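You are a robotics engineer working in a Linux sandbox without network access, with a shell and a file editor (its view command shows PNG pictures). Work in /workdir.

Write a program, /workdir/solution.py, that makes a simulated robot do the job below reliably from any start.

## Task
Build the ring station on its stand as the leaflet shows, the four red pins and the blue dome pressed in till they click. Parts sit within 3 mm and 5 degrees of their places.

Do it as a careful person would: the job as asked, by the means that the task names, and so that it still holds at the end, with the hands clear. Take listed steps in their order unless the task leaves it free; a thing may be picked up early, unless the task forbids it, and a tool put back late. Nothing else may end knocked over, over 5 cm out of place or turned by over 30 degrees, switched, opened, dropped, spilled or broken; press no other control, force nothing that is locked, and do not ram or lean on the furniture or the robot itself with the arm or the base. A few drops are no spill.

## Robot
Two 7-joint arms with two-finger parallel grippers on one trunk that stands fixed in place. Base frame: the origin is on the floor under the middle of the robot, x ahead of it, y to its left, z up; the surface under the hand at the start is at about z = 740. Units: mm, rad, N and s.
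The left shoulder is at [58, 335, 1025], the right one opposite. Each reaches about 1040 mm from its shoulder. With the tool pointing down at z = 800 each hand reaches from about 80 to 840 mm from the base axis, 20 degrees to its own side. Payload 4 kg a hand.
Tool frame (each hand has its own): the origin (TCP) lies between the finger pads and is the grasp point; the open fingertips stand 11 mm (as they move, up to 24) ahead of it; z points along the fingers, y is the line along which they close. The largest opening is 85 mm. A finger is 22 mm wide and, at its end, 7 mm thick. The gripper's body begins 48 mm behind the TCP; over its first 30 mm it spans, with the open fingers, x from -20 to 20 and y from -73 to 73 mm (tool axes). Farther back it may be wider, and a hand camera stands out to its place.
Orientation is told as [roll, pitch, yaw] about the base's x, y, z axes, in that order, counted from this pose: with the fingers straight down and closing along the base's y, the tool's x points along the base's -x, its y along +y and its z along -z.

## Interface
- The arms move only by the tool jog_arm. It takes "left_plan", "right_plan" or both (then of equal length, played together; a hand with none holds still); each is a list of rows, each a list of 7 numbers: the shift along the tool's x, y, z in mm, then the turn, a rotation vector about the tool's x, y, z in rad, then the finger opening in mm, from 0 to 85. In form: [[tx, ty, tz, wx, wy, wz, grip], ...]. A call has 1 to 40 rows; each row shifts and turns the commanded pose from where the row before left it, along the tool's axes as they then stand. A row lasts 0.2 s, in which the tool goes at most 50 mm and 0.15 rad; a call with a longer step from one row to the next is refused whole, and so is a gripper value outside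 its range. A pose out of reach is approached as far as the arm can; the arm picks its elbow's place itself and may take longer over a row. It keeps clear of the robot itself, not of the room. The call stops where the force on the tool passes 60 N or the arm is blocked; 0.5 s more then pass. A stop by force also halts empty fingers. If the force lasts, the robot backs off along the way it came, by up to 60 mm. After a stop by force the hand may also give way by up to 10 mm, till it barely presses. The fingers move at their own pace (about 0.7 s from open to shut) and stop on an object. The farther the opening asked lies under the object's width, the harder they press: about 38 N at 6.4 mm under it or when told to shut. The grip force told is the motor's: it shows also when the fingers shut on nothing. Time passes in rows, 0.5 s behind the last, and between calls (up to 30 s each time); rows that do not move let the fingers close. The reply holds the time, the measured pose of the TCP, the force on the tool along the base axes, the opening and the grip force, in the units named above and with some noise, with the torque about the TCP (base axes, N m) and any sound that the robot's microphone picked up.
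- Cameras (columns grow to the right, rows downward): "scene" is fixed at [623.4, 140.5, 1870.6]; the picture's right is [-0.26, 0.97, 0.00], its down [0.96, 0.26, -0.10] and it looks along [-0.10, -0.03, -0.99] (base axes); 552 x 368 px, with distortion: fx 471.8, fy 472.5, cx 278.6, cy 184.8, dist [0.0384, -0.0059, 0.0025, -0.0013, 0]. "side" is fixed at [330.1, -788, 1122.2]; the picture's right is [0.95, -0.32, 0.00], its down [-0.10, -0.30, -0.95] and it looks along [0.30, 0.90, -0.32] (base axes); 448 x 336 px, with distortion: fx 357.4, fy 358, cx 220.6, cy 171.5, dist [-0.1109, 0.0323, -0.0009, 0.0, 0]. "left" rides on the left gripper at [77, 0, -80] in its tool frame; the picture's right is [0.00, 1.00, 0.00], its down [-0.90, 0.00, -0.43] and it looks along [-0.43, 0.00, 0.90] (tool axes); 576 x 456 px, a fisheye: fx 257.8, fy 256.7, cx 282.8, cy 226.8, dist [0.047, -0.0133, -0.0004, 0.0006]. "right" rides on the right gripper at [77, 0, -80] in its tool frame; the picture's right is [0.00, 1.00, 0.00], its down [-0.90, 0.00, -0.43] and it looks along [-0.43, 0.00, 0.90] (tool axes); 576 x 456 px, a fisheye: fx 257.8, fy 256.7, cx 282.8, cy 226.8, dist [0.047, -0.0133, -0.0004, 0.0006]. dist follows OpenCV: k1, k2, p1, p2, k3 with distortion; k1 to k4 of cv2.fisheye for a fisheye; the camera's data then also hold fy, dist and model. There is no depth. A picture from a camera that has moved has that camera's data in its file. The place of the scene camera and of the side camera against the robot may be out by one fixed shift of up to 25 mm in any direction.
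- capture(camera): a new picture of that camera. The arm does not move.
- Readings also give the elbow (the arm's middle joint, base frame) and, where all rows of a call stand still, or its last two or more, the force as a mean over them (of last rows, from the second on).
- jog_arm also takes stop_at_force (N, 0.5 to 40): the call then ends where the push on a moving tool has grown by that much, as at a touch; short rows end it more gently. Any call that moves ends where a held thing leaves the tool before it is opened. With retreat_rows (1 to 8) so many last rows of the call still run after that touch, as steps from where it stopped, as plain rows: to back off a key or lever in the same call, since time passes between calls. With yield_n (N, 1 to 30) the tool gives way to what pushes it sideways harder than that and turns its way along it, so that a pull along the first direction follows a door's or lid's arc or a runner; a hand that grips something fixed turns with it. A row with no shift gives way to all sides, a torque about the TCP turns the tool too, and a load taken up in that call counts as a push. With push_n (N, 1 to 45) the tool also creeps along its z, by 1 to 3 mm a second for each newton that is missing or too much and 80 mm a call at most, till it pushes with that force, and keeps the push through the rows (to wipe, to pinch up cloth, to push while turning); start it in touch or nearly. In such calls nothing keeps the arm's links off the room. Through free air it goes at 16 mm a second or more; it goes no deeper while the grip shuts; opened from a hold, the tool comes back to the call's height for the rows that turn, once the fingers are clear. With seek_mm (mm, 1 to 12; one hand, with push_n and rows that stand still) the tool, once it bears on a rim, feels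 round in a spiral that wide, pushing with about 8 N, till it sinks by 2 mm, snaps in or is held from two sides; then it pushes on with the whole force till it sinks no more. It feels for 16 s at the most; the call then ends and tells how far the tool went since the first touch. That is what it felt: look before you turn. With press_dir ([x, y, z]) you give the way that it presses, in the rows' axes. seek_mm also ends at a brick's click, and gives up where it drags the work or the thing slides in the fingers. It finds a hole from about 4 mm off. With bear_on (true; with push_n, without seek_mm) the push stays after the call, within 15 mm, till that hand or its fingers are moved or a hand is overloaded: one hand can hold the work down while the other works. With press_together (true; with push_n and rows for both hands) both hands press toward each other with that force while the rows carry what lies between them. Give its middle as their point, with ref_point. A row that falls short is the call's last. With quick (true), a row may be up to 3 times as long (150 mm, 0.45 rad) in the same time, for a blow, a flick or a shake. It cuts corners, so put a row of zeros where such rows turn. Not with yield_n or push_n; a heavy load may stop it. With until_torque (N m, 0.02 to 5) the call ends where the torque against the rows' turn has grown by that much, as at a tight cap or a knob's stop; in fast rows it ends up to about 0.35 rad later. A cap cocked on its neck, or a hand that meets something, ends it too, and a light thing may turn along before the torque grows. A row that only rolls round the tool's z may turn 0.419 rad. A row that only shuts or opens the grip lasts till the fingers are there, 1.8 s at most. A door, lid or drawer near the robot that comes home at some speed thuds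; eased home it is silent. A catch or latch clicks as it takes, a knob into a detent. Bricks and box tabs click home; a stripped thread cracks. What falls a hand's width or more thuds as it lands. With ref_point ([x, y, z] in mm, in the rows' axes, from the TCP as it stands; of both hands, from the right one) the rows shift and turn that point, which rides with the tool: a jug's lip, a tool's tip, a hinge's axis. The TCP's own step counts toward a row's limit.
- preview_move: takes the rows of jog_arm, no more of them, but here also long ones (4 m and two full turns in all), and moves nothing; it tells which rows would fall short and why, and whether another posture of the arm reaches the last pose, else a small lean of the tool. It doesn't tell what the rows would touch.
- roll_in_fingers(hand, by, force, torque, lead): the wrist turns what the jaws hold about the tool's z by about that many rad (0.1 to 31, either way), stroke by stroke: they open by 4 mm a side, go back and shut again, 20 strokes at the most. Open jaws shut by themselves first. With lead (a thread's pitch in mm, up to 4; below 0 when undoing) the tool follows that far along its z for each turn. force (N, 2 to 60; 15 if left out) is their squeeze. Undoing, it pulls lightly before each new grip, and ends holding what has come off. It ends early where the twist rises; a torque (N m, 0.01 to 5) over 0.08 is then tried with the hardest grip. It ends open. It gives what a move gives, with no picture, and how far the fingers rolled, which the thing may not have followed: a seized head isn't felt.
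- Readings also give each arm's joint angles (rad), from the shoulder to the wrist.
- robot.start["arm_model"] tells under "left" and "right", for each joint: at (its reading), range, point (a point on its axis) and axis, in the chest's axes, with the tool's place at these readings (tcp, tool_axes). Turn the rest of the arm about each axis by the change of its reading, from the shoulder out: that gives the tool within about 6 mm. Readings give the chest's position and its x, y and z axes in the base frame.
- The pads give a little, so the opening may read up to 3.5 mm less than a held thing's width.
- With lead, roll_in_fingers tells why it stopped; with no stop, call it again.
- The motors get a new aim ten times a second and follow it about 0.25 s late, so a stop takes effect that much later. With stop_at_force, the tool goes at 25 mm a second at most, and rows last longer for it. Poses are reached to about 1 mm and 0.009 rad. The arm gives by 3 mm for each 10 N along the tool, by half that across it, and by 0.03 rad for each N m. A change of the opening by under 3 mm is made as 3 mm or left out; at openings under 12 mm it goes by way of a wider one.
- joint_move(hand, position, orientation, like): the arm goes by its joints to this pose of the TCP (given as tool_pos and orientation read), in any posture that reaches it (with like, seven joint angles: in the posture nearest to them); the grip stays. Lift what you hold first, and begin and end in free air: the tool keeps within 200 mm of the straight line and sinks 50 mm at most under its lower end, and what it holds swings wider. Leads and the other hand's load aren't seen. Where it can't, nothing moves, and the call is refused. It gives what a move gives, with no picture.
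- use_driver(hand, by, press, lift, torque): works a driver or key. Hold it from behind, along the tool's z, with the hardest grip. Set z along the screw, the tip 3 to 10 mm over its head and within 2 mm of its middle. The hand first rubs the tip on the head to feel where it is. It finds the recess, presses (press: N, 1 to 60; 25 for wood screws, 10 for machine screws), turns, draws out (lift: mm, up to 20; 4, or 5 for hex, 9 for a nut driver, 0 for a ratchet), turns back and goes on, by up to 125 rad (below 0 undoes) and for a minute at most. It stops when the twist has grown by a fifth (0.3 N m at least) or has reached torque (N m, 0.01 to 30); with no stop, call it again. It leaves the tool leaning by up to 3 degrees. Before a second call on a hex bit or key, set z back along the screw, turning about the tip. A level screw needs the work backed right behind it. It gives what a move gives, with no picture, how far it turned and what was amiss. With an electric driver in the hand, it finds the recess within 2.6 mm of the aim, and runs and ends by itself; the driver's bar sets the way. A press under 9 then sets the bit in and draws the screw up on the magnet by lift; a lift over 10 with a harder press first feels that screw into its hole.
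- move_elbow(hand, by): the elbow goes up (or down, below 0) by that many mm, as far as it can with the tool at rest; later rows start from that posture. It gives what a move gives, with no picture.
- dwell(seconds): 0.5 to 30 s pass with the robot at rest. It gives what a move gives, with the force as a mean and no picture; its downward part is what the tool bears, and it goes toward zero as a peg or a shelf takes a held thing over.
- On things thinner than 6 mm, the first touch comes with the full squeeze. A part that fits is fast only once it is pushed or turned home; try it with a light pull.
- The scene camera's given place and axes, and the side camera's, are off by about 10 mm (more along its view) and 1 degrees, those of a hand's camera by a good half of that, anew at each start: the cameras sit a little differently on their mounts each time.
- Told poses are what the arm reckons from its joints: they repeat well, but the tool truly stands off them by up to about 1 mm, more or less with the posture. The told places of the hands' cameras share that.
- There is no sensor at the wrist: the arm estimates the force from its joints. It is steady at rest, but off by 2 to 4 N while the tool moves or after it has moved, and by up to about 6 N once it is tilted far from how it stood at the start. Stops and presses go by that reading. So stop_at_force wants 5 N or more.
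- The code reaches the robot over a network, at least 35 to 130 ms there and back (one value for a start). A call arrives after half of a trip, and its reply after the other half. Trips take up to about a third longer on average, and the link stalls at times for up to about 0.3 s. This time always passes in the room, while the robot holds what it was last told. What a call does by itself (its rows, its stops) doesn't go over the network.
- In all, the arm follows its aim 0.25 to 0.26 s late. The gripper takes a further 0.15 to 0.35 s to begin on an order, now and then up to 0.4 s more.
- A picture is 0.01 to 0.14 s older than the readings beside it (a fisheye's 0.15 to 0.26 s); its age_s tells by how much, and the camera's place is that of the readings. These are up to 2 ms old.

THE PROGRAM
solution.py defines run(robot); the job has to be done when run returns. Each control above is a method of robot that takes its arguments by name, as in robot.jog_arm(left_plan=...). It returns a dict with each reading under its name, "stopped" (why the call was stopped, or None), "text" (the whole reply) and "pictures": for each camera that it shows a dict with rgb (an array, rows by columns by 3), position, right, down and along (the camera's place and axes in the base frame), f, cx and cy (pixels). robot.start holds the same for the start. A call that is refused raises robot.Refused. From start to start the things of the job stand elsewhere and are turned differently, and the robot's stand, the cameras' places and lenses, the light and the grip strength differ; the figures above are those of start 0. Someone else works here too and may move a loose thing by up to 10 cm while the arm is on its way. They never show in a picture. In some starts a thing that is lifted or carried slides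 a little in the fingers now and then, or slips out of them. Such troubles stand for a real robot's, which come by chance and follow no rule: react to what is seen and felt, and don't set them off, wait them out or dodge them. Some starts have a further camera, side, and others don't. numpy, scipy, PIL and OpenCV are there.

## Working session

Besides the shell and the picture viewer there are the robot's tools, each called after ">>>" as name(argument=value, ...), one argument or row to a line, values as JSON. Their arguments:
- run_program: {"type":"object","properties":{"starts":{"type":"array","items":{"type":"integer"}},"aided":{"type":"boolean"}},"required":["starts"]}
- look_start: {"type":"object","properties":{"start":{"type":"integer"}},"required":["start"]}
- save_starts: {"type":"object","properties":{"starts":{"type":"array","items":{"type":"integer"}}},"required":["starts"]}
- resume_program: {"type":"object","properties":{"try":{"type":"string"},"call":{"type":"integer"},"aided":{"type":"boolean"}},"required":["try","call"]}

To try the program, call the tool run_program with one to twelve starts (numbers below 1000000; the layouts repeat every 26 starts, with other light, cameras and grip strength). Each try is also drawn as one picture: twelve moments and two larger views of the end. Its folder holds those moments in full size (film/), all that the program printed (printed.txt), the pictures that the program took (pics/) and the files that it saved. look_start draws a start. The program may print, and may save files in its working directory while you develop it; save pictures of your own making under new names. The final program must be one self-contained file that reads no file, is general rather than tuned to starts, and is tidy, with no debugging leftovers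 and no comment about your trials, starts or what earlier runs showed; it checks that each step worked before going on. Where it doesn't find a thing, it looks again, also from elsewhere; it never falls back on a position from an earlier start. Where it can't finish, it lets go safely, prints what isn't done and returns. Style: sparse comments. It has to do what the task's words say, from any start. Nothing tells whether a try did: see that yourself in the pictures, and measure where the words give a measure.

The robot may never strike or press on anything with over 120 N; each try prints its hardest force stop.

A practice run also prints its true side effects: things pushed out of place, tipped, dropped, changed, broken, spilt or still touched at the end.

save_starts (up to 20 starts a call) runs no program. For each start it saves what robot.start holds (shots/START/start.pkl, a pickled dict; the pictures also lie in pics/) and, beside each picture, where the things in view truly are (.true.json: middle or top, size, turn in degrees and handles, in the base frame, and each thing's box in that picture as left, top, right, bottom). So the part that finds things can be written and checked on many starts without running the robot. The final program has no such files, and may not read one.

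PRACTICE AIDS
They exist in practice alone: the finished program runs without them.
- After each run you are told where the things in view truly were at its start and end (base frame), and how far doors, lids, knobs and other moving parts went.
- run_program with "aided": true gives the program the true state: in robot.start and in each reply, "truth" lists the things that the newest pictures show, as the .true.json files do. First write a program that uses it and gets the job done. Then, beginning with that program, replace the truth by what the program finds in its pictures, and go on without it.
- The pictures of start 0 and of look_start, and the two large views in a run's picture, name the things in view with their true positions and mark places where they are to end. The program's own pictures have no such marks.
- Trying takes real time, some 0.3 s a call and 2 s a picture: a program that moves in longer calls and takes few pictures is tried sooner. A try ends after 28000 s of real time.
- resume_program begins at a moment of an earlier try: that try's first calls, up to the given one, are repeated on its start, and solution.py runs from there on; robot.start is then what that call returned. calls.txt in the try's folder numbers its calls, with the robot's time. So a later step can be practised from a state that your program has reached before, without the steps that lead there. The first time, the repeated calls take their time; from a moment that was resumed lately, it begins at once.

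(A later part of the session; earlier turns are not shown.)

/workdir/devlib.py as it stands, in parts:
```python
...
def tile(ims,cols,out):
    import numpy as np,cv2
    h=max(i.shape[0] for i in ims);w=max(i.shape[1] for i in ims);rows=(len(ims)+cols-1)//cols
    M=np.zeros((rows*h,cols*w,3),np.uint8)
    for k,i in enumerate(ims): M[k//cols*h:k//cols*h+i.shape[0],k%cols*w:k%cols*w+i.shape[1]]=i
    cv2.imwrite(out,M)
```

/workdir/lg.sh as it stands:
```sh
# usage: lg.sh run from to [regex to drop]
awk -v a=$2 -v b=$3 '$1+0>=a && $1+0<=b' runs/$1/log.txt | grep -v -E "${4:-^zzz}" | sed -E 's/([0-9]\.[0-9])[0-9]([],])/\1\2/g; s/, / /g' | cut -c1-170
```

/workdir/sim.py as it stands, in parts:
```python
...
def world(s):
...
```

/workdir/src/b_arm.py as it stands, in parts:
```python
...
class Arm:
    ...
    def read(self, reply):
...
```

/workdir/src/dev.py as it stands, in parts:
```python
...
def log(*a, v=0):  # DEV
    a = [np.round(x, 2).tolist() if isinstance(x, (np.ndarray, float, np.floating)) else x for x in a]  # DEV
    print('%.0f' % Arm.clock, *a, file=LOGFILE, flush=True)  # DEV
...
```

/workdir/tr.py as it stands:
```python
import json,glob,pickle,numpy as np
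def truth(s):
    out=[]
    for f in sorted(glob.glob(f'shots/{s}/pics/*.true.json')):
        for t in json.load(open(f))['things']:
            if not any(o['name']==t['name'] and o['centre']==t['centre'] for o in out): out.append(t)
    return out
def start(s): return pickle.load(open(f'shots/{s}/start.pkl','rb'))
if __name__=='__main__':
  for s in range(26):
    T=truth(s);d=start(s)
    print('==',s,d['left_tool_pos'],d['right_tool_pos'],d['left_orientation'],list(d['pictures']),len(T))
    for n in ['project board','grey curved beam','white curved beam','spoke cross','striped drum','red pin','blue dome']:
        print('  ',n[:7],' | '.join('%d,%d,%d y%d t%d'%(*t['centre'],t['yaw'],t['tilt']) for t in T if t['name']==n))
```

>>> resume_program(
  try="015_start25",
  call=481,
)

```text
start 25: the program ran to its end; ended at 832 s after 33 calls; force stops 0; side effects: none; picture: runs/017_start25/film.png
truly, at the start (base frame, mm): grey curved beam middle [487.0, 247.0, 755.0], turned -19.0 degrees; white curved beam middle [539.0, -95.0, 756.0], turned -87.0 degrees; grey curved beam middle [575.0, 401.0, 755.0], turned 168.0 degrees; white curved beam middle [611.0, -297.0, 756.0], turned -125.0 degrees; grey curved beam middle [667.0, 291.0, 755.0], turned -89.0 degrees; white curved beam middle [428.0, -84.0, 747.0], turned -148.0 degrees; grey curved beam middle [501.0, 505.0, 755.0], turned -11.0 degrees; white curved beam middle [419.0, 53.0, 747.0], turned -74.0 degrees; spoke cross middle [757.0, 459.0, 756.0], turned 21.0 degrees; striped drum middle [427.0, 331.0, 753.0], turned -131.0 degrees; red pin middle [525.0, -241.0, 756.0], turned -160.0 degrees; red pin middle [739.0, -59.0, 756.0], turned -179.0 degrees; red pin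 middle [751.0, -314.0, 756.0], turned -84.0 degrees; red pin middle [742.0, -151.0, 756.0], turned -169.0 degrees; blue dome middle [785.0, -224.0, 758.0], turned -169.0 degrees; project board middle [628.0, 100.0, 762.0], turned -90.0 degrees
truly, at the end (base frame, mm): grey curved beam middle [673.0, 148.0, 787.0], turned -46.0 degrees; white curved beam middle [692.0, 99.0, 801.0], turned -90.0 degrees; grey curved beam middle [574.0, 51.0, 787.0], turned 134.0 degrees; white curved beam middle [554.0, 100.0, 801.0], turned 90.0 degrees; grey curved beam middle [672.0, 50.0, 787.0], turned -135.0 degrees; white curved beam middle [623.0, 30.0, 801.0], turned 179.0 degrees; grey curved beam middle [575.0, 149.0, 787.0], turned 45.0 degrees; white curved beam middle [624.0, 169.0, 801.0], turned 0.0 degrees; spoke cross middle [757.0, 459.0, 756.0], turned 21.0 degrees; striped drum middle [427.0, 331.0, 753.0], turned -131.0 degrees; red pin middle [690.0, 144.0, 796.0], turned -128.0 degrees; red pin middle [668.0, 33.0, 796.0], turned -131.0 degrees; red pin middle [399.0, 15.0, 747.0], turned 1.0 degrees; blue dome middle [845.0, -162.0, 751.0], turned -162.0 degrees; project board middle [628.0, 100.0, 762.0], turned -90.0 degrees; ring stand middle [623.0, 100.0, 788.0], turned -90.0 degrees
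```

```bash
cd /workdir; sh lg.sh 017_start25 0 2000
```

```text
796    step [-0.4 -0.3 17.5] [0.0 0.4 17.4] [0.1 0.8 0.2] []
797    step [-0.4 -0.8 15.0] [-0.4 -0.3 15.3] [0.0 1.2 3.0] []
798    step [0.1 -0.4 12.5] [0.2 0.4 15.3] [-0.1 1.1 4.8] []
799    step [-0.1 -1.0 10.0] [0.4 0.6 15.1] [0.1 1.8 6.5] []
800    step [-0.6 -1.8 7.5] [0.8 0.7 14.8] [-0.3 2.0 9.0] []
802    step [-1.6 -2.7 5.0] [-0.1 -0.2 13.7] [0.3 2.5 10.4] []
803    step [-1.4 -2.4 2.5] [0.1 0.1 13.4] [0.1 2.5 12.0] []
804    step [-1.6 -2.6 0.0] [-0.6 -0.3 5.2] [0.3 1.9 7.4] []
805    step [-0.8 -2.2 -2.5] [-0.2 0.0 2.5] [-0.4 1.5 7.9] ['heard: snap']
806    step [-0.5 -2.3 -5.0] [-0.1 -0.0 1.4] [-0.8 2.2 8.8] []
808    step [-0.3 -2.2 -7.5] [0.0 0.1 1.2] [-1.5 1.5 10.9] []
809    step [-0.3 -2.4 -10.0] [0.2 0.2 1.1] [-2.7 1.4 12.9] []
810    step [-0.6 -2.7 -12.5] [0.1 0.3 0.9] [-2.2 1.4 15.3] []
810  press 0.3 True
815    step [-0.0 -1.4 17.5] [-0.0 -0.5 17.2] [-0.4 0.4 0.6] []
816    step [0.0 -0.8 15.0] [-0.3 1.0 14.6] [-0.3 -1.2 0.2] []
817    step [0.4 -2.0 12.5] [0.5 -0.3 14.8] [-0.9 0.3 2.7] []
818    step [-0.2 -1.6 10.0] [0.5 0.1 14.7] [-0.7 -0.3 4.7] []
820    step [-0.8 -1.8 7.5] [0.7 0.7 14.5] [-0.4 -0.3 6.4] []
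821    step [-1.7 -2.7 5.0] [0.2 0.0 13.6] [0.1 0.5 8.6] []
822    step [-2.0 -2.7 2.5] [0.5 0.3 12.9] [-0.2 0.2 10.9] []
823    step [-2.7 -3.1 0.0] [-1.5 -0.0 6.0] [0.6 0.7 6.3] []
824    step [-0.8 -3.0 -2.5] [-0.2 0.1 3.2] [-1.1 0.9 6.3] []
826    step [-0.5 -3.2 -5.0] [0.4 0.3 1.1] [-1.5 0.6 7.3] ['heard: snap']
827    step [-1.0 -3.6 -7.5] [0.1 0.2 0.9] [-1.4 1.0 9.5] []
828    step [-1.2 -3.9 -10.0] [0.2 0.4 0.8] [-2.2 0.5 11.8] []
829    step [-1.5 -4.4 -12.5] [0.2 0.3 0.6] [-2.5 0.7 14.8] []
830    step [-1.8 -4.8 -15.0] [0.1 0.2 0.6] [-2.4 1.1 16.7] []
830  press 0.3 True
```

```bash
cd /workdir; for r in runs/012* runs/013* runs/014* runs/015*; do n=$(grep -c " took" $r/log.txt); echo "== $r takes $n"; grep -E -B3 "left the tool" $r/log.txt | grep -E "took|left the tool|plan" | grep -v "travel failed" | sed -E 's/([0-9]\.[0-9])[0-9]([],])/\1\2/g; s/, / /g' | cut -c1-130; grep TROUBLE $r/log.txt | cut -c1-80 | sort -k2 | uniq -c -f1; done
```

```text
== runs/012_start13 takes 
== runs/012_start18 takes 
== runs/012_start2 takes 
== runs/012_start21 takes 
== runs/012_start23 takes 
== runs/012_start4 takes 
== runs/012_start8 takes 
== runs/013_start1 takes 3
175 plan grey beam left cost 0.59 g 5 from [671.4 344.3 776.2] [0.0 0.2 -0.9] 29.26 to [725.9 8.1 808.6] [0.2 -0.2 -0.9]
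190  took [-0.4 -0.2 -0.6] opening 16.6 35.7 [-0.4 0.4 -1.4]
== runs/013_start6 takes 9
== runs/014_start1 takes 14
800 plan red pin right cost 5.37 g 18 from [637.2 -368.9 774.4] [-0.0 -0.0 -1.0] 16.97 to [445.4 0.0 764.8] [0.0 0.0 -1.0]
818  took [-0.1 -0.1 0.1] opening 4.8 33.1 [0.1 -1.1 0.7]
822 TROUBLE a move was stopped: stopped (right hand): the held thing left the tool; the commanded pose is now the measured one
      1 822 TROUBLE a move was stopped: stopped (right hand): the held thing left the to
      2 895 TROUBLE found no way to take the red pin
      2 486 TROUBLE the red pin did not go onto its place
== runs/014_start13 takes 5
133 plan grey beam left cost 0.14 g 0 from [613.1 218.0 774.8] [0.0 0.0 -1.0] 28.9 to [566.0 -6.4 807.1] [0.0 0.0 -1.0]
141  took [0.1 0.3 0.1] opening 16.4 26.2 [0.4 1.9 1.3]
146 TROUBLE a move was stopped: stopped (left hand): the held thing left the tool; the commanded pose is now the measured one
      1 146 TROUBLE a move was stopped: stopped (left hand): the held thing left the too
      2 323 TROUBLE found no way to take the grey beam
      1 125 TROUBLE the fingers did not get hold of the grey beam
      1 130 TROUBLE the grey beam does not lie as expected
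== runs/014_start6 takes 19
904  took [-0.4 -0.6 1.6] opening 39.9 29.8 [0.3 1.7 3.0]
913 TROUBLE a move was stopped: stopped in row 9 (left hand): the held thing left the tool; the commanded pose is now the measured
      1 913 TROUBLE a move was stopped: stopped in row 9 (left hand): the held thing lef
      3 1017 TROUBLE found no way to take the drum
      1 908 TROUBLE the drum is not in the hand as expected
      1 857 TROUBLE the fingers did not get hold of the spoke cross
      1 472 TROUBLE the red pin did not go onto its place
      1 553 TROUBLE the red pin does not lie as expected
      1 618 TROUBLE the red pin is not in the hand as expected
      1 862 TROUBLE the spoke cross does not lie as expected
== runs/015_start17 takes 15
      5 452 TROUBLE the red pin is not in the hand as expected
== runs/015_start25 takes 18
== runs/015_start3 takes 18
      1 946 TROUBLE found no way to a pose
      4 955 TROUBLE the fingers met something at the drum
      2 670 TROUBLE the red pin is not in the hand as expected
== runs/015_start9 takes 17
      1 778 TROUBLE the red pin does not lie as expected
      4 449 TROUBLE the red pin is not in the hand as expectedgrep: runs/012_start13/log.txt: No such file or directory
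grep: runs/012_start13/log.txt: No such file or directory
grep: runs/012_start13/log.txt: No such file or directory
grep: runs/012_start18/log.txt: No such file or directory
grep: runs/012_start18/log.txt: No such file or directory
grep: runs/012_start18/log.txt: No such file or directory
grep: runs/012_start2/log.txt: No such file or directory
grep: runs/012_start2/log.txt: No such file or directory
grep: runs/012_start2/log.txt: No such file or directory
grep: runs/012_start21/log.txt: No such file or directory
grep: runs/012_start21/log.txt: No such file or directory
grep: runs/012_start21/log.txt: No such file or directory
grep: runs/012_start23/log.txt: No such file or directory
grep: runs/012_start23/log.txt: No such file or directory
grep: runs/012_start23/log.txt: No such file or directory
grep: runs/012_start4/log.txt: No such file or directory
grep: runs/012_start4/log.txt: No such file or directory
grep: runs/012_start4/log.txt: No such file or directory
grep: runs/012_start8/log.txt: No such file or directory
grep: runs/012_start8/log.txt: No such file or directory
grep: runs/012_start8/log.txt: No such file or directory
```

```bash
cd /workdir; python - <<'E'
import re,glob,numpy as np
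for f in sorted(glob.glob('runs/01[345]*/log.txt')):
    kind=None;L=open(f).read().splitlines()
    for i,l in enumerate(L):
        m=re.match(r'(\d+) plan (.*?) (left|right) .* g (\d+)',l)
        if m:kind=m[2]+' g'+m[4]
        m=re.match(r'(\d+)  hand (\S+) (\d+) (\[.*?\]) slid (\S+) (\[.*?\])',l)
        if m and (float(m[5])>float(m[2])+0.06 or float(m[2])<0.45):
            ap=L[i+1].split()[-1] if 'apart' in L[i+1] else ''
            print(f[5:-8],m[1],kind,m[2],m[3],np.round(eval(m[4]),1).tolist(),m[5],np.round(eval(m[6]),1).tolist(),ap)
E
```

```text
013_start1 163 grey beam g4 0.43 121 [0.3, -0.2, 0.1, 0.1, -0.7, 0.5] 0.44 [0.5, -0.2, -0.3, -0.2, -1.9, 1.4] 
013_start1 165 grey beam g4 0.41 122 [0.2, 0.0, 0.1, 0.2, 0.3, -0.2] 0.43 [0.7, 0.1, -0.5, 0.0, 2.0, 0.4] 
014_start1 168 grey beam g4 0.44 125 [-0.1, -0.4, 0.1, -0.0, -0.3, 0.6] 0.46 [-0.2, -0.5, 0.1, 0.1, -0.7, 0.7] 
014_start1 170 grey beam g4 0.42 119 [-0.0, -0.4, -0.1, 0.0, -1.2, 0.7] 0.44 [0.6, -0.3, -0.8, 0.0, -0.7, 2.4] 
014_start1 249 grey beam g3 0.37 168 [0.6, -0.3, -0.2, 0.2, -9.2, 2.1] 0.62 [-0.5, 0.2, 2.9, 0.5, -16.7, 2.7] 
014_start1 398 white beam g65 0.58 45 [-1.1, -0.7, -1.4, -0.2, -1.1, 1.2] 0.64 [-0.1, -0.9, -2.4, -0.0, -2.0, 2.1] 
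014_start1 400 white beam g65 0.6 45 [-0.7, -0.7, -1.5, -0.2, -1.1, 1.3] 0.66 [1.0, -0.8, -3.8, 0.1, -5.0, 1.8] 
014_start1 441 red pin g9 0.64 106 [-0.0, 0.1, 0.5, 0.0, -1.4, -0.1] 0.76 [-1.9, 0.3, 3.7, -0.1, 6.3, -0.6] 
014_start1 444 red pin g9 0.65 104 [-0.9, 0.1, 0.3, -0.0, -3.3, -0.0] 0.75 [-2.8, 0.2, 2.2, -0.1, -12.6, 0.5] 
014_start1 668 red pin g9 0.67 106 [-1.2, 0.4, 0.2, -0.1, -2.7, 0.6] 0.75 [-2.8, 0.4, 2.7, -0.0, 2.4, 1.1] 
014_start1 671 red pin g9 0.7 107 [-0.8, 0.1, 0.4, -0.0, -3.6, 0.2] 0.8 [-2.4, 0.2, 2.0, -0.1, -9.0, 0.8] 
014_start1 766 red pin g6 0.73 70 [-1.7, -0.1, -0.3, -0.0, 0.1, -0.3] 0.82 [-4.2, -0.0, 1.6, 0.1, -7.2, -0.5] 
014_start1 769 red pin g6 0.68 67 [0.8, 0.0, -0.1, 0.0, 2.8, 0.2] 0.8 [2.0, 0.0, -1.0, -0.0, 8.4, -0.4] 
014_start6 137 grey beam g0 0.61 148 [-0.6, 0.1, 3.0, -0.1, -0.4, 1.0] 0.72 [-1.3, 0.1, 5.0, -0.3, -2.6, 0.0] 
014_start6 433 red pin g9 0.67 103 [-1.2, 0.1, -0.3, -0.0, -1.2, 0.1] 0.74 [-2.6, 0.1, 2.4, -0.0, 0.9, 0.3] 
014_start6 512 red pin g9 0.68 105 [0.1, 0.1, 0.1, -0.0, -0.3, 0.0] 0.75 [-0.7, 0.1, 1.7, -0.0, 1.6, 0.1] 
014_start6 514 red pin g9 0.67 105 [0.2, 0.1, 0.0, -0.0, -0.3, 0.1] 0.75 [-0.4, 0.1, 1.2, -0.0, 3.1, 0.2] 
014_start6 517 red pin g9 0.69 105 [-0.1, 0.0, 0.1, 0.0, -1.4, -0.1] 0.76 [-0.8, 0.0, 1.5, -0.0, -0.4, -0.4] 
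014_start6 618 red pin g6 0.68 64 [-1.8, 0.1, -0.8, -0.0, 4.6, -0.2] 0.85 [0.1, 0.0, 2.0, 0.0, 31.4, 0.7] 
015_start17 452 red pin g6 0.73 78 [-1.1, 0.1, -0.2, -0.0, -0.8, 0.0] 0.8 [0.1, -0.1, 4.8, 0.0, 30.9, 0.4] 19.26
015_start17 504 red pin g6 0.73 75 [-0.2, 0.1, -0.4, 0.0, 0.4, 0.1] 0.83 [1.7, -0.1, 3.6, 0.0, 31.7, 0.7] 19.01
015_start17 571 red pin g6 0.73 75 [-0.5, 0.1, -0.4, -0.0, -0.1, 0.1] 0.81 [1.5, -0.0, 3.6, 0.1, 32.5, 0.6] 19.89
015_start17 648 red pin g6 0.73 73 [-0.4, 0.3, -0.4, -0.0, -0.2, 0.0] 0.85 [-1.9, 0.1, 0.7, -0.4, -4.8, 1.8] 2.68
015_start17 699 red pin g6 0.68 76 [-1.6, 0.2, 0.1, -0.0, -0.1, -0.2] 0.81 [-1.0, -0.1, 6.1, 0.1, 33.1, -0.1] 19.97
015_start25 479 red pin g1 0.62 115 [-1.0, -0.0, 0.6, -0.0, -1.2, -0.7] 0.7 [-2.8, 0.2, 2.8, -0.0, -8.6, -0.4] 1.13
015_start3 502 red pin g0 0.69 105 [-1.3, 0.1, 0.2, -0.0, 0.0, -0.8] 0.77 [-3.2, -0.1, 2.2, 0.0, -1.3, -1.3] 0.47
015_start3 670 red pin g6 0.67 64 [-1.6, 0.2, -0.6, -0.0, 4.2, 0.2] 0.85 [0.1, 0.1, 3.0, -0.0, 33.4, 1.6] 18.75
015_start3 720 red pin g6 0.7 72 [-1.9, 0.2, -0.5, 0.1, -0.1, 0.7] 0.81 [-0.7, 0.2, 5.2, -0.2, 34.3, 2.1] 22.18
015_start9 413 red pin g3 0.65 128 [-1.5, 0.0, 0.4, -0.0, -0.4, -0.3] 0.75 [-3.5, 0.2, 2.8, -0.0, -3.4, 0.0] 0.68
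015_start9 449 red pin g6 0.77 74 [-1.0, 0.3, -0.4, -0.0, -1.0, 0.0] 0.84 [-3.1, 0.1, 1.2, -0.3, -6.8, 1.4] 3.35
015_start9 526 red pin g6 0.72 79 [-0.4, 0.4, -0.6, -0.0, 0.5, 0.4] 0.85 [-1.4, 0.2, -0.1, -0.4, -3.1, 2.5] 2.4
015_start9 572 red pin g6 0.76 75 [-0.6, 0.4, -0.7, -0.0, -0.1, 0.3] 0.83 [1.3, 0.1, 2.9, -0.0, 29.9, 2.5] 18.96
015_start9 650 red pin g6 0.59 77 [-1.1, 0.3, 0.2, -0.0, -0.4, -0.0] 0.81 [-4.1, 0.0, 2.4, -0.2, -9.1, 0.9] 4.93
```

```bash
cd /workdir; ls runs/015_start17/pics | head -5; ls runs/015_start17/pics | wc -l; cat > crop.py <<'E'
# usage: crop.py run:time ... ; raw pictures nearest to those times, cropped round the fingers
import sys,os,glob,cv2,numpy as np
from devlib import tile
ims=[]
for a in sys.argv[1:]:
    run,t=a.split(':');caps=[(float(l.split()[1]),int(l.split()[0])) for l in open(f'runs/{run}/calls.txt') if 'capture' in l]
    k=int(np.argmin([abs(c[0]-float(t)) for c in caps]));fs=[f for f in sorted(glob.glob(f'runs/{run}/pics/*.png')) if not os.path.basename(f).startswith('000')]
    im=cv2.imread(fs[k]);c=int(os.environ.get('C',50));cy=int(os.environ.get('CY',275));cx=int(os.environ.get('CX',285));S=int(os.environ.get('S',400))
    im=(255*(im/255)**0.7).astype(np.uint8)
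    im=cv2.resize(im[max(cy-c,0):cy+c,max(cx-c,0):cx+c],(S,S),interpolation=cv2.INTER_CUBIC);cv2.putText(im,a,(5,20),0,.6,(0,255,255),2);ims.append(im)
tile(ims,min(len(ims),int(os.environ.get('N',4))),'v/a.png')
E
python crop.py 015_start17:452 015_start17:504 015_start17:648 015_start3:670 015_start9:449 015_start9:650 014_start6:618 015_start25:635
```

```text
000_left.json
000_left.png
000_right.json
000_right.png
000_scene.json
146
```

View /workdir/v/a.png

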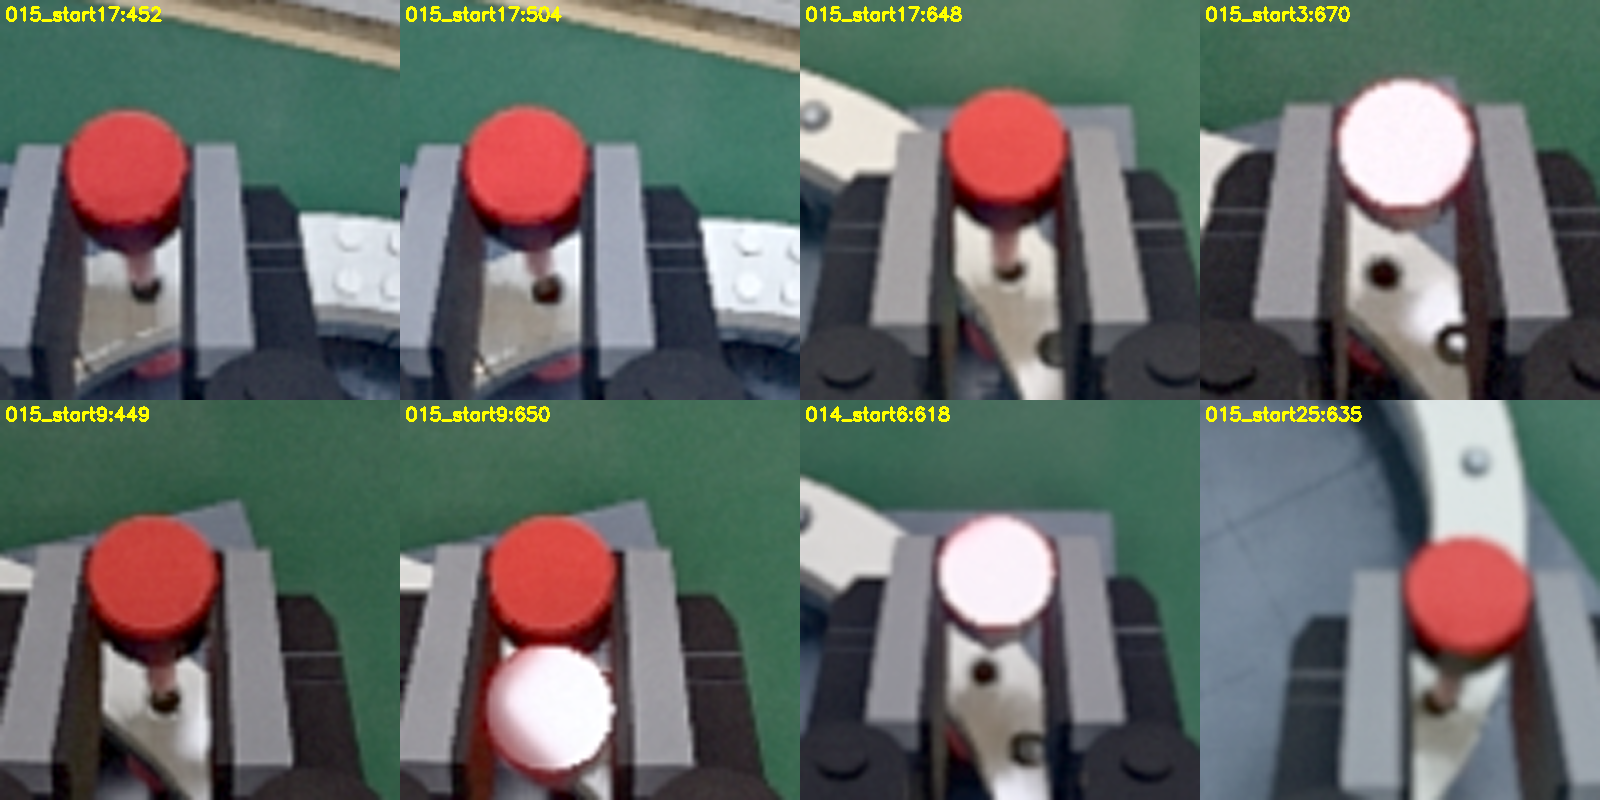

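```bash
cd /workdir; sh lg.sh 015_start3 925 1000 "apart|stand|found" | head -30; grep -E "^[0-9]+ 9[3-5][0-9]\." runs/015_start3/calls.txt | tr '\n' ';'; python - <<'E'
from sim import *
c=world(3)
for p in c.loose:
    if p.kind.name=='drum':print(p.pose)
E
```

```text
925  placed 0.87 0.87 [0.2 0.0 -0.1 -0.3 0.1 0.0]
926 plan drum right cost 0.19 g 0 from [463.6 310.2 771.2] [0.3 0.0 -0.9] 51.99 to [623.0 -51.3 820.6] [0.0 0.0 -1.0]
937 travel failed right False [0.9 0.8 0.1 1.0 0.2 1.1 -1.0] [1.1 1.1 0.0 0.6 0.3 1.1 -1.2] None
937 detour right [443.6 309.7 822.4]
946 travel failed right False [0.9 0.9 0.0 0.9 0.2 1.1 -0.9] [1.1 1.1 0.0 0.6 0.3 1.1 -1.2] None
949 plan drum right cost 0.19 g 0 from [463.6 310.2 771.2] [0.3 0.0 -0.9] 51.99 to [622.4 -50.1 820.8] [0.0 0.0 -1.0]
955 TROUBLE the fingers met something at the drum
958 plan drum right cost 0.32 g 0 from [463.0 307.8 771.9] [0.3 -0.0 -0.9] 51.99 to [622.4 -50.1 820.8] [0.0 0.0 -1.0]
962 TROUBLE the fingers met something at the drum
965 plan drum right cost 0.39 g 0 from [463.1 307.5 772.1] [0.3 -0.0 -0.9] 51.99 to [622.4 -50.1 820.8] [0.0 0.0 -1.0]
968 TROUBLE the fingers met something at the drum
972 plan drum right cost 0.38 g 0 from [463.2 307.7 772.0] [0.3 -0.0 -0.9] 51.99 to [622.4 -50.1 820.8] [0.0 0.0 -1.0]
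975 TROUBLE the fingers met something at the drum
554 930.3 s jog_arm;555 932.0 s jog_arm;556 935.1 s joint_move;557 937.1 s joint_move;558 940.5 s joint_move;559 943.0 s joint_move;560 945.5 s joint_move;561 946.8 s dwell;562 947.9 s dwell;563 949.0 s dwell;564 951.0 s jog_arm;565 952.1 s dwell;566 952.2 s capture;567 953.9 s jog_arm;568 954.8 s jog_arm;569 955.9 s dwell;570 957.0 s dwell;571 958.1 s dwell;572 959.5 s dwell;573 959.6 s capture;[[ -0.29   0.88  -0.37 474.8 ]
 [ -0.95  -0.31   0.   308.01]
 [ -0.12   0.36   0.93 747.4 ]
 [  0.     0.     0.     1.  ]]
```

```bash
cd /workdir; sh lg.sh 014_start13 130 330 "apart|stand" | head -30; python - <<'E'
import glob,os,cv2,numpy as np
from devlib import tile
run='014_start13'
caps=[float(l.split()[1]) for l in open(f'runs/{run}/calls.txt') if 'capture' in l];fs=[f for f in sorted(glob.glob(f'runs/{run}/pics/*.png')) if not os.path.basename(f).startswith('000')]
ims=[cv2.imread(f) for t,f in zip(caps,fs) if 146<t<190][:4]
tile([cv2.resize(i,None,fx=1.3,fy=1.3) for i in ims],2,'v/a.png')
E
```

```text
130 lost grey beam [558.9 231.9 756.0] 0.03 0.0
130 found grey beam [621.1 219.2 755.2]
130 TROUBLE the grey beam does not lie as expected
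133 plan grey beam left cost 0.14 g 0 from [613.1 218.0 774.8] [0.0 0.0 -1.0] 28.9 to [566.0 -6.4 807.1] [0.0 0.0 -1.0]
140  feel 8 [-0.0 -0.3 0.1] [0.4 1.8 1.5] False False
141  took [0.1 0.3 0.1] opening 16.4 26.2 [0.4 1.9 1.3]
146 travel failed left False [0.4 0.7 0.0 1.1 -0.0 1.2 0.5] [0.5 0.8 0.0 1.0 0.0 1.3 0.2] stopped (left hand): the held thing left the tool; the commanded pose is now the
146 TROUBLE a move was stopped: stopped (left hand): the held thing left the tool; the commanded pose is now the measured one
148 plan grey beam left cost 0.49 g 0 from [390.8 361.4 766.1] [-0.0 -0.0 -1.0] 28.9 to [566.0 -6.4 807.1] [0.0 0.0 -1.0]
158  feel 8 [-1.2 -1.7 -0.0] [-0.1 0.2 1.2] False False
160  took [0.4 -0.6 -0.1] opening 16.4 25.5 [0.0 0.1 1.4]
166  hand 0.69 151 [0.0 0.0 0.3 -0.1 -0.6 -0.6] slid 0.7 [-0.0 0.0 0.6 -0.2 -0.8 -0.8]
166  miss [0.6 0.0 -40.9 -0.0 -0.6 -0.5]
169  hand 0.68 151 [0.0 -0.0 0.2 -0.1 -0.8 -0.5] slid 0.69 [-0.0 0.0 0.6 -0.2 -1.1 -0.8]
169  miss [0.0 0.2 -31.4 -0.4 0.0 0.3]
175  feel 12 [0.0 0.0 -1.2] [-1.6 0.3 3.8] False False
179  placed 0.57 0.57 [-0.3 -0.1 -0.4 -0.5 -0.7 0.2]
179 plan grey beam right cost 0.27 g 1 from [400.8 203.8 765.8] [-0.0 0.0 -1.0] 28.9 to [566.2 106.0 807.1] [0.0 0.0 -1.0]
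200  feel 8 [0.1 0.1 0.5] [-0.7 1.1 -0.8] False False
201  took [1.6 0.5 -0.7] opening 16.4 25.7 [-0.9 1.2 -0.8]
213  hand 0.64 153 [-0.7 0.3 0.4 0.1 -1.0 0.1] slid 0.65 [-1.0 0.3 0.8 0.2 -1.5 0.2]
213  miss [0.1 0.4 -40.0 0.6 -0.8 0.2]
215  hand 0.6 154 [-0.3 0.3 -0.0 0.1 -1.2 0.3] slid 0.65 [-0.5 0.3 0.2 0.2 -1.6 0.4]
215  miss [-0.4 -0.2 -32.0 -0.2 -0.2 0.4]
222  feel 12 [-0.3 0.1 -0.3] [-1.4 0.2 1.1] False False
225  placed 0.59 0.59 [-0.1 -0.0 -1.0 -0.7 -0.2 0.5]
225 plan grey beam left cost 0.45 g 5 from [788.7 320.8 775.9] [0.1 -0.0 -0.9] 29.26 to [676.9 109.4 808.8] [0.2 -0.2 -0.9]
240  feel 8 [0.0 -0.1 1.3] [0.0 -0.7 1.8] False False
242  took [0.0 0.3 0.3] opening 16.7 25.9 [-1.1 -0.9 1.4]
246  hand 0.54 116 [1.0 0.1 0.1 -0.0 -0.5 -0.1] slid 0.56 [1.0 0.1 0.2 -0.0 -0.7 -0.1]
```

View /workdir/v/a.png

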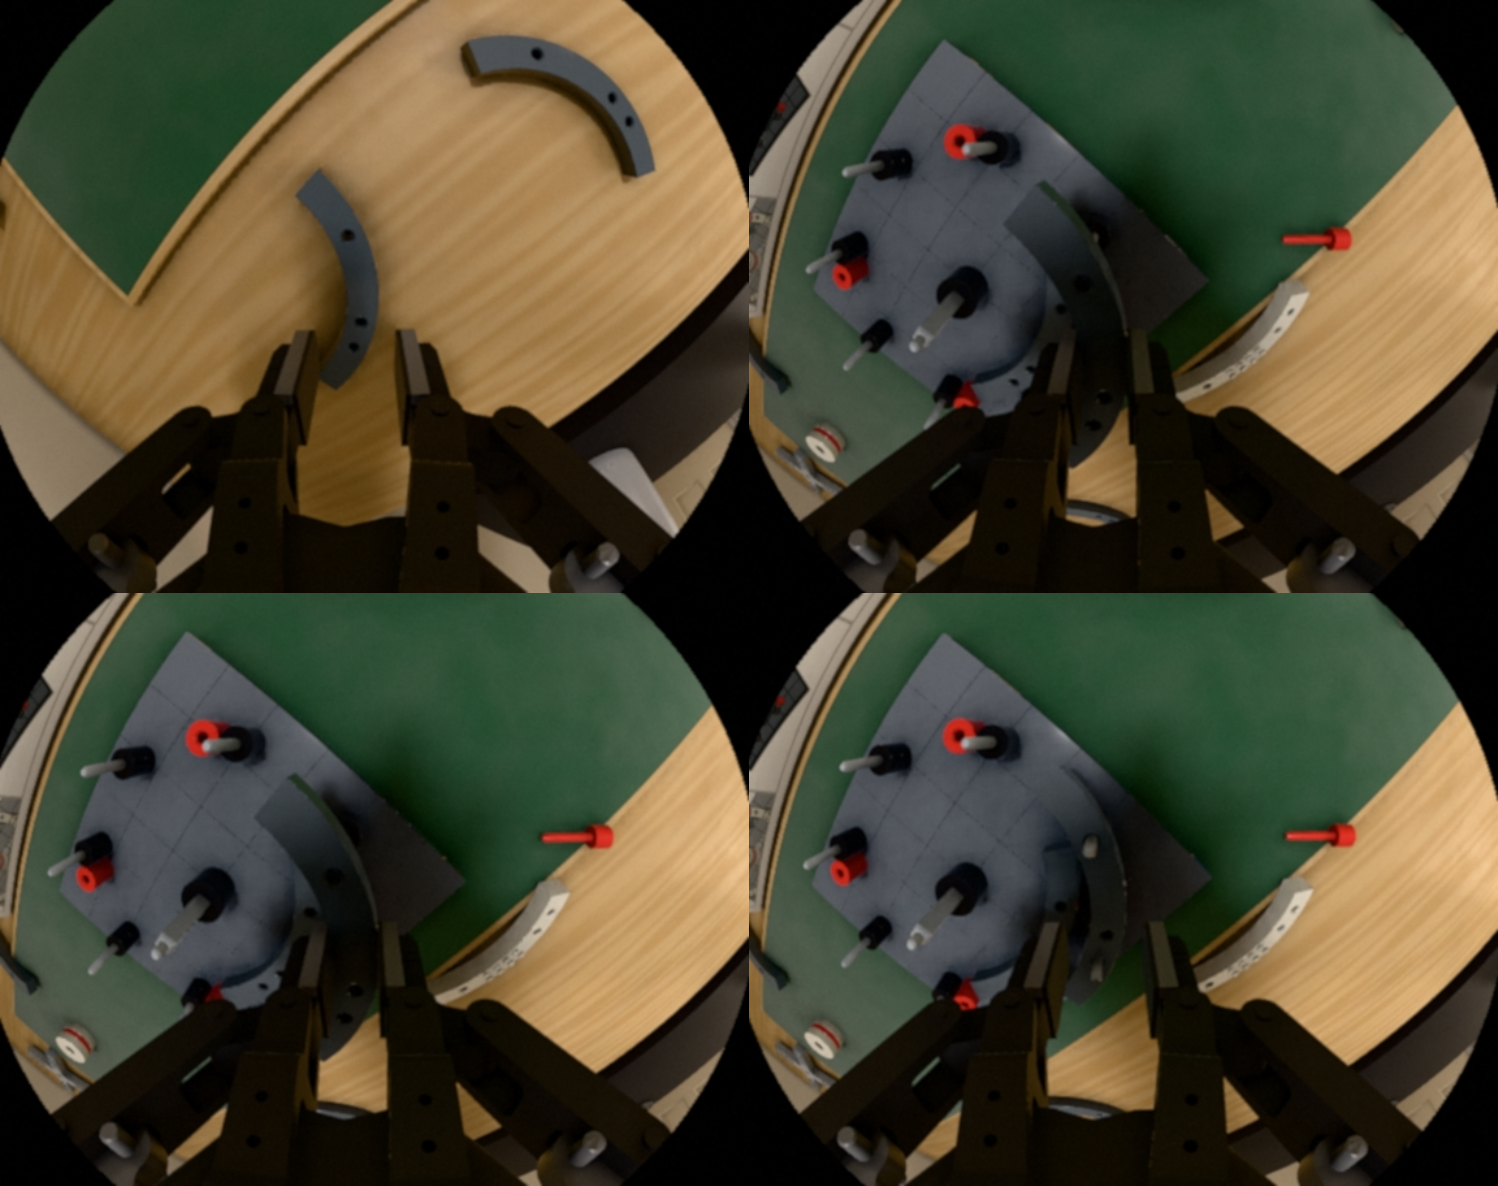

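```bash
cd /workdir; python - <<'E'
import glob,os,cv2,numpy as np
from devlib import tile
run='014_start6'
caps=[float(l.split()[1]) for l in open(f'runs/{run}/calls.txt') if 'capture' in l];fs=[f for f in sorted(glob.glob(f'runs/{run}/pics/*.png')) if not os.path.basename(f).startswith('000')]
sel=[(t,f) for t,f in zip(caps,fs) if 890<t<935][:4];print(sel)
tile([cv2.resize(cv2.imread(f),None,fx=1.2,fy=1.2) for t,f in sel],2,'v/a.png')
E
```

```text
[(891.3, 'runs/014_start6/pics/575_left.png'), (897.9, 'runs/014_start6/pics/579_left.png'), (908.5, 'runs/014_start6/pics/585_left.png'), (924.2, 'runs/014_start6/pics/596_right.png')]
```

View /workdir/v/a.png

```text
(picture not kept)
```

```bash
cd /workdir; cat resume.txt; grep -n "def press" -A 26 src/j_work.py | head -40; tail -14 src/j_work.py; python - <<'E'
import re,glob,numpy as np
for f in sorted(glob.glob('runs/01[345]*/log.txt')):
    kind=None;out={}
    for l in open(f):
        m=re.match(r'(\d+) plan (.*?) (left|right) .* g (\d+)',l)
        if m:kind=m[2]
        m=re.match(r'(\d+)  placed (\S+) (\S+) (\[.*?\])',l)
        if m and kind!='red pin':d=eval(m[4]);out.setdefault(kind.split()[0],[]).append('%s/%.1f/%.0f'%(m[2],d[2],np.hypot(d[3],d[4])))
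    print(f[5:-8],' | '.join(k+' '+' '.join(v) for k,v in out.items()))
E
```

```text
/workdir/runs/015_start25/ck_793.6.pkl
154:    def press(self, arm, part, leans=(0, 0.15, 0.3, 0.45)):
155-        """Presses straight down on the part's top with the shut fingertips; returns whether it clicked."""
156-        top = carry(self.stand, [*part.pose[:2, 3], part.skin[:, 2].max()])
157-        away = unit((top - arm.chain.shoulder) * [1, 1, 0])
158-        for lean in leans:
159-            T = hand_pose(top, heading(-away), lean * np.cross(away, Z)) @ pose([10 * (lean > 0), 0, -fingertip(0)])
160-            if arm.chain.posture(raised(T, 30)) is not None and arm.chain.slack(T) > 20:
161-                break
162-        arm.fingers(0)
163-        self.travel(arm, raised(T, part.kind.proud + 6))
164-        arm.pause()
165-        free, clicked = arm.force, False
166-        for _ in range(24):
167-            drift = offset(T, arm.at)[:3] * [1, 1, 0]
168-            arm.shift(-1.2 * drift - 2.5 * Z, step=2, rest=1)
169-            log('   step', offset(T, arm.aim)[:3], offset(T, arm.at)[:3], arm.force - free, [l for l in arm.text.splitlines() if 'heard' in l])  # DEV
170-            clicked |= "snap" in arm.text
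171-            if arm.force[2] - free[2] > (15 if clicked else PRESS):
172-                break
173-        log(' press', lean, clicked)  # DEV
174-        arm.through(raised(T, offset(T, arm.at)[2] + 2), raised(T, 30))
175-        return clicked
176-
177-    def set_down(self, end, unsure):
178-        """Lays the held part on a spare spot; `unsure` if its place in the hand is not known."""
179-        arm, part = end.arm, end.arm.part
180-        lying = end.site.pose @ end.turn
        for arm in self.arms:
            self.park(arm)


def run(robot):
    try:
        if robot.start.get('t', 0) > 1:  # DEV
            b = resumed(robot); arm = b.arms[1]; b.make_way(arm)  # DEV
            pins = [p for p in b.placed if p.kind.clicks]  # DEV
            for p, leans in zip([pins[0], pins[2]], [(0.3,), (0.3,)]): b.press(arm, p, leans)  # DEV
            return  # DEV
        Builder(robot).build()
    except Trouble as why:
        print("not done:", why)
013_start1 grey 0.64/-1.1/1 0.57/-1.6/2
013_start6 grey 0.56/-1.4/1 0.6/0.1/1 0.65/-0.5/1 0.53/-1.4/1 | white 0.82/1.3/2 0.81/1.1/1 0.73/3.3/2 0.83/-1.5/0
014_start1 grey 0.63/-0.8/1 0.58/-0.6/1 0.63/-0.5/1 0.6/-1.5/1 | white 0.85/0.6/0 0.82/1.3/1 0.85/1.3/0 0.82/3.3/0
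014_start13 grey 0.57/-0.5/1 0.59/-1.1/1 0.48/-0.8/2
014_start6 grey 0.58/-0.1/1 0.55/-0.8/1 0.61/-1.1/1 0.66/-0.7/0 | white 0.82/0.8/0 0.81/-0.6/1 0.83/-0.6/1 0.85/0.2/0 | spoke 0.87/-0.5/0
015_start17 grey 0.56/-0.6/1 0.58/-0.9/1 0.64/-1.2/2 0.7/-0.7/1 | white 0.79/-0.1/1 0.83/0.6/1 0.78/-0.2/1 0.78/-0.2/1
015_start25 grey 0.56/-0.1/1 0.72/-0.4/2 0.67/-1.3/2 0.65/-1.1/1 | white 0.78/0.2/1 0.84/0.1/1 0.8/-0.5/1 0.76/-0.1/1 | spoke 0.87/-0.5/0 | drum 0.8/0.1/1 | blue 0.81/1.3/2 0.68/-1.6/1
015_start3 grey 0.56/-0.3/1 0.58/-1.2/1 0.49/1.0/1 0.72/-0.8/1 | white 0.86/0.5/0 0.8/-0.1/0 0.8/0.1/0 0.79/-0.4/1 | spoke 0.87/-0.2/0
015_start9 grey 0.68/-0.7/2 0.64/-0.5/1 0.61/-1.7/1 0.64/-1.7/0 | white 0.81/-0.2/1 0.85/-0.1/0 0.82/-0.4/0 0.83/0.5/0
```

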